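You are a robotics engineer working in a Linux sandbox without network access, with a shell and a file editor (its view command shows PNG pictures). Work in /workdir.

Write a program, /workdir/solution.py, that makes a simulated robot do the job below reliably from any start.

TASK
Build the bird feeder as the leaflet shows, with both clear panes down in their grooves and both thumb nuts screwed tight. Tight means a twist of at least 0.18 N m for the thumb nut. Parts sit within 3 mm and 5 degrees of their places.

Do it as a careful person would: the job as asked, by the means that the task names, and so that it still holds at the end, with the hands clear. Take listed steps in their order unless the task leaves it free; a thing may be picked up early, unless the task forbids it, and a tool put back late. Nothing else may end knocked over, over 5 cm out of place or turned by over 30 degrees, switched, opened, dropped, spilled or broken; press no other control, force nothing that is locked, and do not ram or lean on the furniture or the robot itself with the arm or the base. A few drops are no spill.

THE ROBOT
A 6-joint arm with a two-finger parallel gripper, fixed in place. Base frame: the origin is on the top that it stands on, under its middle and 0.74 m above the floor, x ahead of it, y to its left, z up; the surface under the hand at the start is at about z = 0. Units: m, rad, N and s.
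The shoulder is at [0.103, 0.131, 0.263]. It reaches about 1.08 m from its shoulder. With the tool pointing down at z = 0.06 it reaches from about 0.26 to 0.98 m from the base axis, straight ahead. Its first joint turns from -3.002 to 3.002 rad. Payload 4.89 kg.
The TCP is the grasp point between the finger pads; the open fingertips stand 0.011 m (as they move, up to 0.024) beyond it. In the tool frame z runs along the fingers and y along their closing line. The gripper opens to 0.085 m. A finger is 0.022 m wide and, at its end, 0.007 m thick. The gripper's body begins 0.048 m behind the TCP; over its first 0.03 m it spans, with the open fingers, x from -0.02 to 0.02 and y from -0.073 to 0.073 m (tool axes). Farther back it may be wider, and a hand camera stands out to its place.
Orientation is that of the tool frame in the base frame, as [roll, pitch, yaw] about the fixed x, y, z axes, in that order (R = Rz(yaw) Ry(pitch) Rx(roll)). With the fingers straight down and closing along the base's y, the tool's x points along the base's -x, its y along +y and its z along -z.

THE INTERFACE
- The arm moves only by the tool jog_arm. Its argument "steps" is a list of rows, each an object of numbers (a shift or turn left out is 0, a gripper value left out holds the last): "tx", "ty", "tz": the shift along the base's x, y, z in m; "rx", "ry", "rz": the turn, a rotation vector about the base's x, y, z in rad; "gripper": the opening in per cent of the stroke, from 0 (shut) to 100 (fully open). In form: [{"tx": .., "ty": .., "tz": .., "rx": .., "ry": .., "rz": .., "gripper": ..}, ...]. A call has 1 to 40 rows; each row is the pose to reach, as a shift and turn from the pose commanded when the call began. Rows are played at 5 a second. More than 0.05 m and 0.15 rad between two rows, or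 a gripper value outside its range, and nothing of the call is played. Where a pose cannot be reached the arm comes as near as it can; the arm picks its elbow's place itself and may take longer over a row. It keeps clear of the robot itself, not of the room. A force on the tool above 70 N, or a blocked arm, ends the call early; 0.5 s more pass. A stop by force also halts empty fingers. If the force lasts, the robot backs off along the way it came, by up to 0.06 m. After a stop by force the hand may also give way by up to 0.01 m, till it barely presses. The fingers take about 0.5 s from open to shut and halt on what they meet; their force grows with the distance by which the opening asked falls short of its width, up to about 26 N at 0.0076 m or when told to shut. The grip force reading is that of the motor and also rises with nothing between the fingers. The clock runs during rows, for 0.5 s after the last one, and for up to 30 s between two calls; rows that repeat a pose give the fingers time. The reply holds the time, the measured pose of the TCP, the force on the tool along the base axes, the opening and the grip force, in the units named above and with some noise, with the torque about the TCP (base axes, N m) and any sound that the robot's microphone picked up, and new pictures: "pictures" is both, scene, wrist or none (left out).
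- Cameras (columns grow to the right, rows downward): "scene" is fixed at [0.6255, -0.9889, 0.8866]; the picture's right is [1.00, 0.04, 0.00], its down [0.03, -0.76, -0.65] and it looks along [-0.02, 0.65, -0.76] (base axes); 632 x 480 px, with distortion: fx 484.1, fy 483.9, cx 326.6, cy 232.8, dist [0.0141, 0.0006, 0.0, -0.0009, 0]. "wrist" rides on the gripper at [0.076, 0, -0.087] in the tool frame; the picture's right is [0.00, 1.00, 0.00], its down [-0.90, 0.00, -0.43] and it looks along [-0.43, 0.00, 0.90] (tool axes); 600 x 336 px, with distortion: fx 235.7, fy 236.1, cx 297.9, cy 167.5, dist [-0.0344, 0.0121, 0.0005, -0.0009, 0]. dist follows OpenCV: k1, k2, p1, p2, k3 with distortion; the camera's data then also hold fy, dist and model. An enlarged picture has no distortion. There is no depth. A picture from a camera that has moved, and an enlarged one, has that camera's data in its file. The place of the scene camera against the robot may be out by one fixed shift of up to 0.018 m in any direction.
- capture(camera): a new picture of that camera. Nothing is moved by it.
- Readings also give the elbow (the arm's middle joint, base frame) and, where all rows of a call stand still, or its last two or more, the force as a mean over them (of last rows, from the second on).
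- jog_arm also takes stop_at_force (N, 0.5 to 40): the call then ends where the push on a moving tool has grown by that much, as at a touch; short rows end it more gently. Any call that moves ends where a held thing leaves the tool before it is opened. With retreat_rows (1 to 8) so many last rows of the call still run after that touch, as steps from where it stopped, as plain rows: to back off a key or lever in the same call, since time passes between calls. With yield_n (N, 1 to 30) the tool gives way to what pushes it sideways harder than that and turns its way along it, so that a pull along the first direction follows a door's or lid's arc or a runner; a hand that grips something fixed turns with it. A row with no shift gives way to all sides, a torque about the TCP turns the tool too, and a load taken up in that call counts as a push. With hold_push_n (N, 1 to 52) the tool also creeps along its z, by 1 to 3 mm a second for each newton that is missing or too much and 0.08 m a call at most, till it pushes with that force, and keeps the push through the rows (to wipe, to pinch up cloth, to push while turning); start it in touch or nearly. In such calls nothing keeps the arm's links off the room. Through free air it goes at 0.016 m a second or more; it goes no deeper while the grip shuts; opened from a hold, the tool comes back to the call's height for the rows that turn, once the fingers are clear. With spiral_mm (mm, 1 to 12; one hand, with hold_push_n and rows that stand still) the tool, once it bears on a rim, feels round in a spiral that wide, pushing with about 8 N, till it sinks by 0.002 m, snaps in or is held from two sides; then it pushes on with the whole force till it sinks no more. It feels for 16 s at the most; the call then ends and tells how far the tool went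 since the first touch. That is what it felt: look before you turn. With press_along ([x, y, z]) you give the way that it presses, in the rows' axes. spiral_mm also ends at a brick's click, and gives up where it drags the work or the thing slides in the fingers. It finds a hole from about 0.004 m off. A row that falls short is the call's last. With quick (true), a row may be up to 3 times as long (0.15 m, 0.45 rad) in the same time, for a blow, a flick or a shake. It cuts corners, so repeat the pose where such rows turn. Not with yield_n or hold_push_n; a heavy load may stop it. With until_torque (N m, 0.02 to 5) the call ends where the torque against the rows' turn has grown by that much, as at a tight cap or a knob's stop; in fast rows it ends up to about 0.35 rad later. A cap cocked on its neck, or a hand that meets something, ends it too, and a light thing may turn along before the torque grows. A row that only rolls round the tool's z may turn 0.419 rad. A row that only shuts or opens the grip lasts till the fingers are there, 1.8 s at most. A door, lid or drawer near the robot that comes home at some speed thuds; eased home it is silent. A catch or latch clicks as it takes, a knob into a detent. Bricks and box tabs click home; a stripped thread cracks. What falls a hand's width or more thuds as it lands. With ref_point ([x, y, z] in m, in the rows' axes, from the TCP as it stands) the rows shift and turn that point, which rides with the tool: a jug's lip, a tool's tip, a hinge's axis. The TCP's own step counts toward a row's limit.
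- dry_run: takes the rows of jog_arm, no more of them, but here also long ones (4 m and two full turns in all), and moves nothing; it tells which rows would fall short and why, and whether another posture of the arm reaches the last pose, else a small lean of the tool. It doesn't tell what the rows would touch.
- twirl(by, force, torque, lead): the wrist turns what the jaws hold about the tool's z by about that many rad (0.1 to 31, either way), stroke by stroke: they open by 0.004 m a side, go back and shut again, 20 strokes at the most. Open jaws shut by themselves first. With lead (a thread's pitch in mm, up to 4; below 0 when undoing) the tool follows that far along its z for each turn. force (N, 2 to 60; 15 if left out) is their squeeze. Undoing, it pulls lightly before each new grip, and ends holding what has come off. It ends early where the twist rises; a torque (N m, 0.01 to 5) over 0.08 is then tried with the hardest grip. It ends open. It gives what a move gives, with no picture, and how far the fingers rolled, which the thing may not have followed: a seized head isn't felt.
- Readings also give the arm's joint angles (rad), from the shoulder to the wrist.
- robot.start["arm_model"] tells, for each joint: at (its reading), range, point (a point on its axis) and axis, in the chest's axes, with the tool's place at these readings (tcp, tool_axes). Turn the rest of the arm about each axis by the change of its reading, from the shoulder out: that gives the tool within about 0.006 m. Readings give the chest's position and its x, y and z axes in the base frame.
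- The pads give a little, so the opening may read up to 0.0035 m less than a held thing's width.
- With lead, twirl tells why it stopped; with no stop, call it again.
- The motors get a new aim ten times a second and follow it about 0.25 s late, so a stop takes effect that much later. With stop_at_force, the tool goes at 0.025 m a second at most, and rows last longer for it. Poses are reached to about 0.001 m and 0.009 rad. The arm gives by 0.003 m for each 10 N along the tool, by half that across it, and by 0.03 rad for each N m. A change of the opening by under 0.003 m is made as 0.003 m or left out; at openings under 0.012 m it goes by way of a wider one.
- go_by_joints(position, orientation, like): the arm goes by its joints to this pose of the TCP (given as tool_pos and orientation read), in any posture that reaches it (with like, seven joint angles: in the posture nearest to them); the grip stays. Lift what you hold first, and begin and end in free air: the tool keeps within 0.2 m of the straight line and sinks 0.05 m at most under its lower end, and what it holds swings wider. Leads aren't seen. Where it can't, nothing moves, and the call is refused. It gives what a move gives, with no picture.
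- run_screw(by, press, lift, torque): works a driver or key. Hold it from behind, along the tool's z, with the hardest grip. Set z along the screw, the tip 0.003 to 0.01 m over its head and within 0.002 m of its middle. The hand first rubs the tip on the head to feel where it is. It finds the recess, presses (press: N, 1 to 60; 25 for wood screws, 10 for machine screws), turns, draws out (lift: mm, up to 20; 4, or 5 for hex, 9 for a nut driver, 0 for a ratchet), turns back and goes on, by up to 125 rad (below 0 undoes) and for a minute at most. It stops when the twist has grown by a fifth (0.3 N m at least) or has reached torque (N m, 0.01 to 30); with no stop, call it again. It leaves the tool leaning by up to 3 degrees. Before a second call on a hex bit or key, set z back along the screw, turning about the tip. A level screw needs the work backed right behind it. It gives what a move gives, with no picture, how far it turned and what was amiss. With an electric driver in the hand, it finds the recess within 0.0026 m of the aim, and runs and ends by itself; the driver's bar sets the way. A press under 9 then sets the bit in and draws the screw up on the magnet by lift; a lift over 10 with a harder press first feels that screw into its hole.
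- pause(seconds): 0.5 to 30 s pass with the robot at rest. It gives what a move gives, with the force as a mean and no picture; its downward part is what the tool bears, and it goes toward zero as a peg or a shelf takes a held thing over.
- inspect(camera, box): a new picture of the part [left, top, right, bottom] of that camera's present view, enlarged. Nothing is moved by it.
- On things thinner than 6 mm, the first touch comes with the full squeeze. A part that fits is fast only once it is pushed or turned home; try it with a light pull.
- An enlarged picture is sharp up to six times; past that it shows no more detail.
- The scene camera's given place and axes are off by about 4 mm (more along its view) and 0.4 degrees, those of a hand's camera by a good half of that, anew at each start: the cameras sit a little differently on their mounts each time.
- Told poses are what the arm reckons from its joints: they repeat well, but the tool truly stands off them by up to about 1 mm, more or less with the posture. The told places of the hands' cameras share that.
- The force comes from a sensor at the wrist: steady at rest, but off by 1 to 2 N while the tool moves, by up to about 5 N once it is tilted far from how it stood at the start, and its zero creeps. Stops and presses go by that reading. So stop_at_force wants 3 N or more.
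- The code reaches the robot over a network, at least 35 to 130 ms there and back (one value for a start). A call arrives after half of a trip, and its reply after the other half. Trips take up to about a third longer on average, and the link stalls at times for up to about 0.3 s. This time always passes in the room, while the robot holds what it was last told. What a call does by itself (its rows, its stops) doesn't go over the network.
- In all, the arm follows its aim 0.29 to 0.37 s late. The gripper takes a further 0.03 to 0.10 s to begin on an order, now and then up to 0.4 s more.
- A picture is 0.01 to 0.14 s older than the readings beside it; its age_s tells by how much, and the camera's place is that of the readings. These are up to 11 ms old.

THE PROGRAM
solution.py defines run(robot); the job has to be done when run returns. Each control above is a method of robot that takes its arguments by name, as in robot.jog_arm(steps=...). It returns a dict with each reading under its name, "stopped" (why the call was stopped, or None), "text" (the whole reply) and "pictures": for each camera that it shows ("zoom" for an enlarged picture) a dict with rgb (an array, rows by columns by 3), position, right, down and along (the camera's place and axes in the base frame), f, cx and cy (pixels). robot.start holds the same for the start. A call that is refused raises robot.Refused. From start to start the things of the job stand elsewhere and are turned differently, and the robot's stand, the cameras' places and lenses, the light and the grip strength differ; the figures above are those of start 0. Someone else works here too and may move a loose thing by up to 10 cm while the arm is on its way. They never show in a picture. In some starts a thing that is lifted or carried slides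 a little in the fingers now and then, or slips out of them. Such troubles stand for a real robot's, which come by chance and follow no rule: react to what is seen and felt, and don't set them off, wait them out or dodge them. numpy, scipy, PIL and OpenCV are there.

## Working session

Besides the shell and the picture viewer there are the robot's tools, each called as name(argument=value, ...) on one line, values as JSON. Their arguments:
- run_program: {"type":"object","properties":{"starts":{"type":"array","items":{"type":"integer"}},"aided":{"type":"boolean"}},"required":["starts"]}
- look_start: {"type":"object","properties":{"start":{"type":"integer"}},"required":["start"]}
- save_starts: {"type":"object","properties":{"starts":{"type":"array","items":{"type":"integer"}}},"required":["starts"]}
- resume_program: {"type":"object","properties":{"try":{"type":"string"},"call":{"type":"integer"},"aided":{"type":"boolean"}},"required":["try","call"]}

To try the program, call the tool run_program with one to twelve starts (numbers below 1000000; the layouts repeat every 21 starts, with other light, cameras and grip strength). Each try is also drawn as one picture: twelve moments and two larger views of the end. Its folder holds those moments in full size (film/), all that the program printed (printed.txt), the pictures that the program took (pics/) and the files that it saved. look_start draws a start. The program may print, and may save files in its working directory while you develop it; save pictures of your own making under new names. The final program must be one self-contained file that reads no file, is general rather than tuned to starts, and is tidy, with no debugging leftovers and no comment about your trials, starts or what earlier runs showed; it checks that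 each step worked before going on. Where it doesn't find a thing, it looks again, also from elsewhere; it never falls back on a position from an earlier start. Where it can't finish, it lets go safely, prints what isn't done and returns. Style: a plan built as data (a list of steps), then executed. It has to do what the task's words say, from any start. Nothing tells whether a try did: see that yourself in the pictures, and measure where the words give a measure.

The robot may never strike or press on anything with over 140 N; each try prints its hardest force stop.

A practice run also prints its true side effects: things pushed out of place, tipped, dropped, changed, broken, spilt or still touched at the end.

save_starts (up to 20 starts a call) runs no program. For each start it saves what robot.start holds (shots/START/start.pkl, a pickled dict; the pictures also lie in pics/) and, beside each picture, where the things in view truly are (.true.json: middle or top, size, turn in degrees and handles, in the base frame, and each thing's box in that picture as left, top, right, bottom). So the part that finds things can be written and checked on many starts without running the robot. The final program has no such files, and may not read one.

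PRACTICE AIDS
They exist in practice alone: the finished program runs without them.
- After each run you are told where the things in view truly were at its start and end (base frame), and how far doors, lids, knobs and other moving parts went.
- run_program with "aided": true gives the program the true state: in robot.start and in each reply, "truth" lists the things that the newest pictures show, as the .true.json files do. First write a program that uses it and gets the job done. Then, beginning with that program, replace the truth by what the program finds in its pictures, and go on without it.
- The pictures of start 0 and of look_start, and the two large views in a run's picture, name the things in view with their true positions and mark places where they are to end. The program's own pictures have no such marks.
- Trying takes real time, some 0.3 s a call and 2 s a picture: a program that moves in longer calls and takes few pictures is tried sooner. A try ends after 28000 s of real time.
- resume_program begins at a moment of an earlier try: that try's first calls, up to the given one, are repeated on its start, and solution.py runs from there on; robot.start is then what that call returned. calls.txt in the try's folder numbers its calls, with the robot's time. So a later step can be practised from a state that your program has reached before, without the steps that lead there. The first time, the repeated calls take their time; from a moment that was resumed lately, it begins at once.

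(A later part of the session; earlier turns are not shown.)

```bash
        camera, wide = ("wrist", wide) if wide else ("scene", self.overview)
        pixels = np.clip(wide.project(points)[0], 0, wide.size)
        half = wide.size / 2 * np.clip((np.ptp(pixels, axis=0) / wide.size).max() * 1.15, 1 / 6, 0.9)
        middle = np.clip((pixels.min(0) + pixels.max(0)) / 2, half, wide.size - half)
        box = [int(v) for v in (*(middle - half), *(middle + half))]
        return self.view(camera, self.call("inspect", camera=camera, box=box)["pictures"]["zoom"])

    def look_twice(self, points):
        """A wide wrist view and an enlarged one of the points."""
        wide = self.look()
        return [wide, self.look_closer(points, wide)]
E
python3 - <<'E'
s=open('/workdir/src/50_bench.py').read()
s=s.replace('''    @property
    def place(self):
        return self.T[:3, 3]
''','''    @property
    def place(self):
        return apply(self.T, self.kind.shape.middle)

    @property
    def skin(self):
        return apply(self.T, self.kind.shape.skin)

    @property
    def solids(self):
        return self.kind.shape.solids_at(self.T)
''')
s=s.replace('''        self.things = [self.pedestal]

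''','''        self.things = [self.pedestal]
        self.table = None       # outline in mm of a stretch that is known to be table

''',1)
s=s.replace('''    def solids(self, without=()):
        return np.concatenate([thing.kind.shape.solids_at(thing.T) for thing in self.things if thing not in without])
''','''    def but(self, without):
        return [thing for thing in self.things if thing not in without]

    def solids(self, without=()):
        return np.concatenate([thing.solids for thing in self.but(without)])

    def group(self, thing):
        """A thing on the table together with what it carries, and their joint shape."""
        things = [thing] + self.load(thing)
        shape = Shape((things[-1] if thing.kind.holds else thing).kind.shape.colour)
        for member in things:
            shape.add(member.kind.shape, inverse(thing.T) @ member.T)
        if shape.colour == "glass":
            shape.colour = thing.kind.shape.colour
        return things, shape

    def vacancies(self, kind):
        """The holders and their free places for that kind of part."""
        return [(holder, T) for holder in self.things for part, T in holder.kind.holds if part is kind
                and all(math.dist(apply(holder.T @ T, kind.shape.middle)[:2], other.place[:2]) > 15 * MM
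                        for other in self.load(holder))]

    def chart_table(self):
        corners = [thing.kind.shape.footprint(thing.T) for thing in self.things[1:] if thing.kind is not LEAFLET]
        self.table = cv2.convexHull(np.vstack(corners))

    def inland(self, point):
        """How far a point is within the stretch that is known to be table."""
        return cv2.pointPolygonTest(self.table, (float(point[0] / MM), float(point[1] / MM)), True) * MM
''')
s=s.replace('''        for thing in self.things:
            if thing not in without:
                shape, local = thing.kind.shape, apply(inverse(thing.T), points)
                outside = np.maximum(shape.bounds[0] - local, local - shape.bounds[1]).max(1)
''','''        low, high = points.min(0) - radii.max(), points.max(0) + radii.max()
        for thing in self.but(without):
            shape, T = thing.kind.shape, thing.T
            middle = apply(T, shape.middle)
            if math.dist(middle, np.clip(middle, low, high)) < shape.radius + far:
                local = (points - T[:3, 3]) @ T[:3, :3]
                outside = np.maximum(shape.bounds[0] - local, local - shape.bounds[1]).max(1)
''')
s=s.replace('''        centres, radii = stance.balls()
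        return min(points[:, 2].min(), np.min(centres[:, 2] - radii), self.room(points, 0.0, without),
                   self.room(centres, radii, (self.pedestal, *without)))
''','''        room = self.room(points, 0.0, without, min(points[:, 2].min(), 0.03))
        if room <= 0:
            return room
        centres, radii = stance.balls()
        return self.room(centres, radii, (self.pedestal, *without), min(room, np.min(centres[:, 2] - radii)))
''')
open('/workdir/src/50_bench.py','w').write(s)
E
cat > src/55_plan.py <<'E'


# ---------------------------------------------------------------- the leaflet's steps

@dataclass(eq=False)
class Step:
    """A part and its place on the feeder floor, in mm and degrees."""
    kind: Kind
    place: tuple            # x, y, z and turn
    entry: float            # height of the part where it first meets what guides it
    rolls: tuple = (0,)     # how it may be rolled about its length while it is set down
    thread: float = 0.0     # how much of the way down it is screwed

    @cached_property
    def seat(self):
        return flat(*np.multiply(self.place[:3], MM), self.place[3] * DEG) @ self.kind.rests[0]

    @property
    def settings(self):
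        """The poses in which the part may be let go of."""
        half = self.kind.shape.bounds[1][1]
        return [shifted(self.seat @ pose(turn=rot((roll * DEG, 0, 0))),
                        UP * (self.thread * MM + half * abs(math.sin(roll * DEG)))) for roll in self.rolls]

    @property
    def travel(self):
        return (self.entry - self.place[2] - self.thread) * MM


def pair(kind, x, y, z, turn, entry, **more):
    return [Step(kind, (x, y, z, turn), entry, **more), Step(kind, (-x, -y, z, turn + 180), entry, **more)]


PLAN = [Step(WEDGE, (0, 0, 18, 0), 24, rolls=(7, -7)),      # upright, the hand's camera would meet a rod
        *pair(PERCH, 0, 85, 30, 0, 42),
        *pair(DISH, 128, -45, 6.2, 0, 18),
        *pair(PEG, 128, 45, 5, 0, 18),
        *pair(ROLL, 128, 45, 18, 0, 85),
        *pair(GABLE, 70, 0, 18, 90, 169),
        *pair(PANE, 0, 36, 30, 0, 115),
        Step(ROOF, (0, 0, 89.7, 0), 131),
        *pair(WASHER, 70, 0, 147.7, 0, 169),
        *pair(NUT, 70, 0, 156.8, 0, 169, thread=7.5)]
PITCH = 1.25                # of the rods, in mm
TWIST = 0.25                # N m, to be safely over the 0.18 that is asked for
E
cat > src/60_routes.py <<'E'


# ---------------------------------------------------------------- ways for the hand

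def within_reach(T):
    """T, drawn in or pushed out just so far that the arm can stand there."""
    out = unit((T[:3, 3] - PIVOT) * [1, 1, 0])
    out *= 1 if Posture(T).spare <= 0 else -1
    return next((U for U in (shifted(T, out * far) for far in np.arange(0, 0.25, 0.005)) if Posture(U)), T)


def sweep(A, B, step, bulge, timing):
    """Poses round the robot from A to B, with the last joint turning the way that is open to it.

    The way bows aside by `bulge`; the hand turns between the two shares of it that `timing` gives.
    """
    ends, leans = [], []
    for T in (A, B):
        stance, out = Posture(T), T[:3, 3] - PIVOT
        about = stance.swing - stance.roll
        facing = about + wrap(math.atan2(-T[0, 1], T[1, 1]) - about)
        ends.append(np.array([math.atan2(out[1], out[0]), math.hypot(*out[:2]), facing]))
        leans.append(pose(turn=rot(-UP * facing) @ T[:3, :3]))
    change, aside = ends[1] - ends[0], unit(np.cross(UP, B[:3, 3] - A[:3, 3]))
    length = math.hypot(change[0] * max(ends[0][1], ends[1][1]), change[1], math.pi * bulge)
    turning = max(abs(change[2]), apart(*leans)[1]) / (timing[1] - timing[0])
    for share in np.linspace(0, 1, int(max(length / step, turning / 0.12)) + 2):
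        (angle, radius, _), turned = ends[0] + change * share, np.interp(share, timing, (0, 1))
        place = PIVOT * [1, 1, 0] + heading(angle) * radius + aside * bulge * math.sin(math.pi * share)
        yield flat(*place, ends[0][2] + change[2] * turned) @ between(*leans, turned)


def routes(bench, A, B, gap, part=None, inhand=None, lowest=0.0):
    """Clear ways from A to B. A part is carried as low as may be, and over the table."""
    without, step = ((part,), 15 * MM) if part else ((), 35 * MM)
    relief = Relief(bench.but(without), 16 * MM if part else 28 * MM)
    load = apply(inhand, part.kind.shape.skin) if part else np.zeros((0, 3))
    body = np.vstack([hand_shape(round(gap / MM)).skin, load])

    def profile(bulge, timing, lowest):
        poses = list(sweep(A, B, step, bulge, timing))
        for _ in range(3):
            need = np.array([max(T[2, 3] + relief.sunk(apply(T, body)) + 20 * MM, lowest) for T in poses])
            need[[0, -1]] = np.maximum(need[[0, -1]], (A[2, 3], B[2, 3]))
            along = np.cumsum([math.dist(T[:2, 3], U[:2, 3]) for T, U in zip(poses[:1] + poses, poses)])
            heights = np.max(need - 1.5 * abs(along - along[:, None]), 1)
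            poses = [within_reach(at_height(T, height)) for T, height in zip(poses, heights)]
        return [A, *poses, B]

    def cost(path):
        risks = [apply(T, load)[:, 2].min() + 0.04 + 2 * max(0.04 - bench.inland(apply(T, load).mean(0)), 0)
                 for T in path]
        return sum((a + b) * (apart(T, U)[0] + 0.03 * apart(T, U)[1])
                   for a, b, T, U in zip(risks, risks[1:], path, path[1:]))

    def clear(path):
        poses = [T for U, V in zip(path, path[1:]) for T in straight(U, V, 0.03)]
        rolls = [Posture(T).roll for T in [A] + poses]
        tight = min(bench.hand_room(T, gap, without) for T in (A, B))
        return abs(np.diff(rolls)).max() < 1 and all(bench.hand_room(T, gap, without) > min(1 * MM, tight - 1 * MM)
                                                     and Posture(T) for T in poses)

    if part:
        styles = [(bulge, timing) for bulge in (0, 0.06, -0.06, 0.12, -0.12) for timing in ((0, 1), (0.35, 0.9))]
        yield from filter(clear, sorted((profile(*style, lowest) for style in styles), key=cost)[:5])
    for height, bulge in ((0, 0), (0, 0.08), (0, -0.08), (0.26, 0), (0.33, 0)):
        yield from filter(clear, [profile(bulge, (0, 1), max(lowest, height))])
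E
cat > src/65_grips.py <<'E'


# ---------------------------------------------------------------- grips

HOVER = 14 * MM


@dataclass(eq=False)
class Grip:
    tool: np.ndarray        # the tool in the part's frame
    pinch: Pinch
    cost: float = 0.0

    @property
    def width(self):
        return self.pinch.width * MM

    @property
    def graze(self):
        """The least room for the fingertips; under a thin part they may touch."""
        return min(0.8, self.pinch.depth - 2.1) * MM


@cache
def grips(kind):
    """The hand at every angle about each of the kind's pinches, with the middle or a corner of the pads on it."""
    found = []
    for rank, pinch in enumerate(kind.pinches):
        shallow = min(pinch.depth, 3)
        bites = [(0, pinch.depth, 0), (0, (pinch.depth + shallow) / 2, 0.8)][:1 + (pinch.depth > 5)]
        bites += [(k * (11 - shallow * 5 / 3), shallow, 1.6) for k in (1, -1)]
        for axis in np.outer((1, -1) if kind.turns else (1,), unit(pinch.axis)):
            down = unit(np.cross(axis, (1, 0, 0)))
            for angle in np.arange(48) * 7.5 * DEG:
                H = pose(np.multiply(pinch.point, MM), rot(axis * angle) @ np.column_stack([np.cross(axis, down), axis, down]))
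                found += [Grip(H @ pose((-x * MM, 0, depth * MM - tip_of(pinch.width * MM))), pinch,
                               cost + (rank > 0) * 1.5 + rank * 0.2) for x, depth, cost in bites]
    return found


@dataclass
class Berth:
    """Where a part is to be set down."""
    carrier: Thing          # None for the table
    seats: list             # poses on the carrier, any of which will do
    travel: float = 0.0     # how far it sinks into what guides it

    @property
    def T(self):
        return self.carrier.T if self.carrier else np.eye(4)


@dataclass
class Stance:
    """The hand at a part."""
    cost: float
    index: int              # which of the part's like poses the grip is laid out in
    opening: float
    way: np.ndarray         # the direction from which the hand comes


@dataclass
class Transfer:
    """How a part is taken and set down."""
    grip: Grip
    turn: np.ndarray        # turns the part's frame into the one that the grip is laid out in
    pick: Stance
    berth: Berth
    seat: np.ndarray
    put: Stance

    @property
    def cost(self):
        return self.grip.cost + self.pick.cost + self.put.cost

    def take(self, part):
        return part.T @ self.turn @ self.grip.tool

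    @property
    def hover(self):
        return shifted(self.berth.T @ self.seat @ self.grip.tool, UP * (self.berth.travel + HOVER))


def turns_of(kind, T):
    """The kind's like turns; those of a round part start where its y is level."""
    return kind.likes if kind.turns else flat(yaw=math.atan2(T[2, 1], T[2, 0])) @ kind.likes


def efforts(grip, frames, kind):
    """How awkwardly the hand would lean with the part at each of the frames; endless where it can't."""
    up = frames[:, 2] @ grip.tool
    tilt, cant = np.arccos(np.clip(-up[:, 2], -1, 1)), np.arcsin(np.minimum(abs(up[:, 1]), 1))
    lowest = np.min(up[:, :3] @ fingertips(grip.width).T, 1) + up[:, 3]
    fine = (tilt < 72 * DEG) & (cant < (65 if kind.turns else 25) * DEG) & (lowest > grip.graze)
    return np.where(fine, tilt / (20 * DEG) + cant / (8 * DEG), np.inf)


def stance(bench, kind, grip, frames, without=(), slanting=False):
    """The best way for the hand to stand at a part that is at one of the frames, or None."""
    tools, effort, best = frames @ grip.tool, efforts(grip, frames, kind), None
    postures = {i: Posture(tools[i]) for i in np.flatnonzero(effort < np.inf)}
    for least, i in sorted((effort[i] + posture.strain(), i) for i, posture in postures.items() if posture)[:30]:
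        if best and least > best.cost - 0.3:
            break
        T = tools[i]
        if bench.room(apply(T, fingertips(grip.width)), 0.0, without) < grip.graze:
            continue
        for narrow, play in enumerate((16 * MM, 9 * MM)):
            gap = min(grip.width + play, STROKE)
            near = bench.hand_room(T, gap, without)
            for slant, way in enumerate([UP] + [-T[:3, 2]] * slanting):
                room = near
                for back in (0.015, 0.035, 0.06):
                    room = room > 2 * MM and min(room, bench.hand_room(shifted(T, way * back), gap, without))
                cost = least + 0.8 * max(6 - room / MM, 0) + narrow + slant
                if room > 2 * MM and (not best or cost < best.cost):
                    best = Stance(cost, i, gap, way)
                if room > 6 * MM:
                    break
            if room > 6 * MM:
                break
    return best


def transfers(bench, part, berth):
    """Ways to bring a part to the berth, the easiest first."""
    kind, ready = part.kind, []
    turns = turns_of(kind, part.T)
    seats = np.concatenate([seat @ turns_of(kind, seat) for seat in berth.seats])
    here, there = part.T @ turns, berth.T @ seats
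    bounds = [(grip.cost + efforts(grip, here, kind).min(), grip) for grip in grips(kind)]
    bounds = [(bound + efforts(grip, there, kind).min(), grip) for bound, grip in bounds if bound < np.inf]
    for bound, grip in sorted((pair for pair in bounds if pair[0] < np.inf), key=lambda pair: pair[0]):
        ready.sort(key=lambda transfer: transfer.cost)
        while ready and ready[0].cost < bound + 1:
            yield ready.pop(0)
        pick = stance(bench, kind, grip, here, slanting=not part.carrier)
        put = pick and stance(bench, kind, grip, there, (part,))
        if put:
            ready.append(Transfer(grip, turns[pick.index], pick, berth, seats[put.index], put))
    yield from sorted(ready, key=lambda transfer: transfer.cost)


def clearings(bench, part, most=3):
    """Free places on the table that are handy for the arm."""
    relief = Relief(bench.but([part]))
    free = np.zeros(relief.heights.shape, np.uint8)
    cv2.fillConvexPoly(free, np.column_stack(relief.cells(bench.table[:, 0] * MM)[::-1]).astype(np.int32), 1)
    room = ndimage.distance_transform_edt(free * (relief.heights == 0)) * relief.CELL
    places = square(relief.HALF * relief.CELL - 1e-9, relief.CELL)
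    worth = np.minimum(room, 0.1) - 0.15 * abs(np.linalg.norm((places - PIVOT)[..., :2], axis=-1) - 0.55)
    worth -= 0.04 * np.linalg.norm(places - part.place, axis=-1) + (room < 0.8 * part.kind.shape.radius + 12 * MM)
    for _ in range(most):
        best = np.unravel_index(worth.argmax(), worth.shape)
        if worth[best] > -0.5:
            yield places[best]
        worth -= np.linalg.norm(places - places[best], axis=-1) < 0.08


def stages(bench, part):
    """Berths where a part can be set down to be taken anew, those nearest to its usual lie first."""
    kind, places = part.kind, list(clearings(bench, part))
    for rank, rest in enumerate(kind.rests):
        if rank < kind.propped:
            for holder, T in bench.vacancies(kind):
                yield Berth(holder, [T @ rest], 20 * MM)
            continue
        for place in places:
            yaws = np.arange(12 if kind.turns or abs(rest[2, 2]) < 0.9 else 1) * 30 * DEG
            seats = [flat(*place, yaw) @ rest for yaw in yaws]
            seats = [T for T in seats if bench.room(apply(T, kind.shape.skin), 0.0, (part,)) > 8 * MM]
            seats = [T for T in seats if math.dist(place[:2], part.place[:2]) > 0.04
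                     or apart(kind.nearest(T, part.T), part.T)[1] > 50 * DEG]
            if seats:
                yield Berth(None, seats)
E
```

```text
(no output)
```

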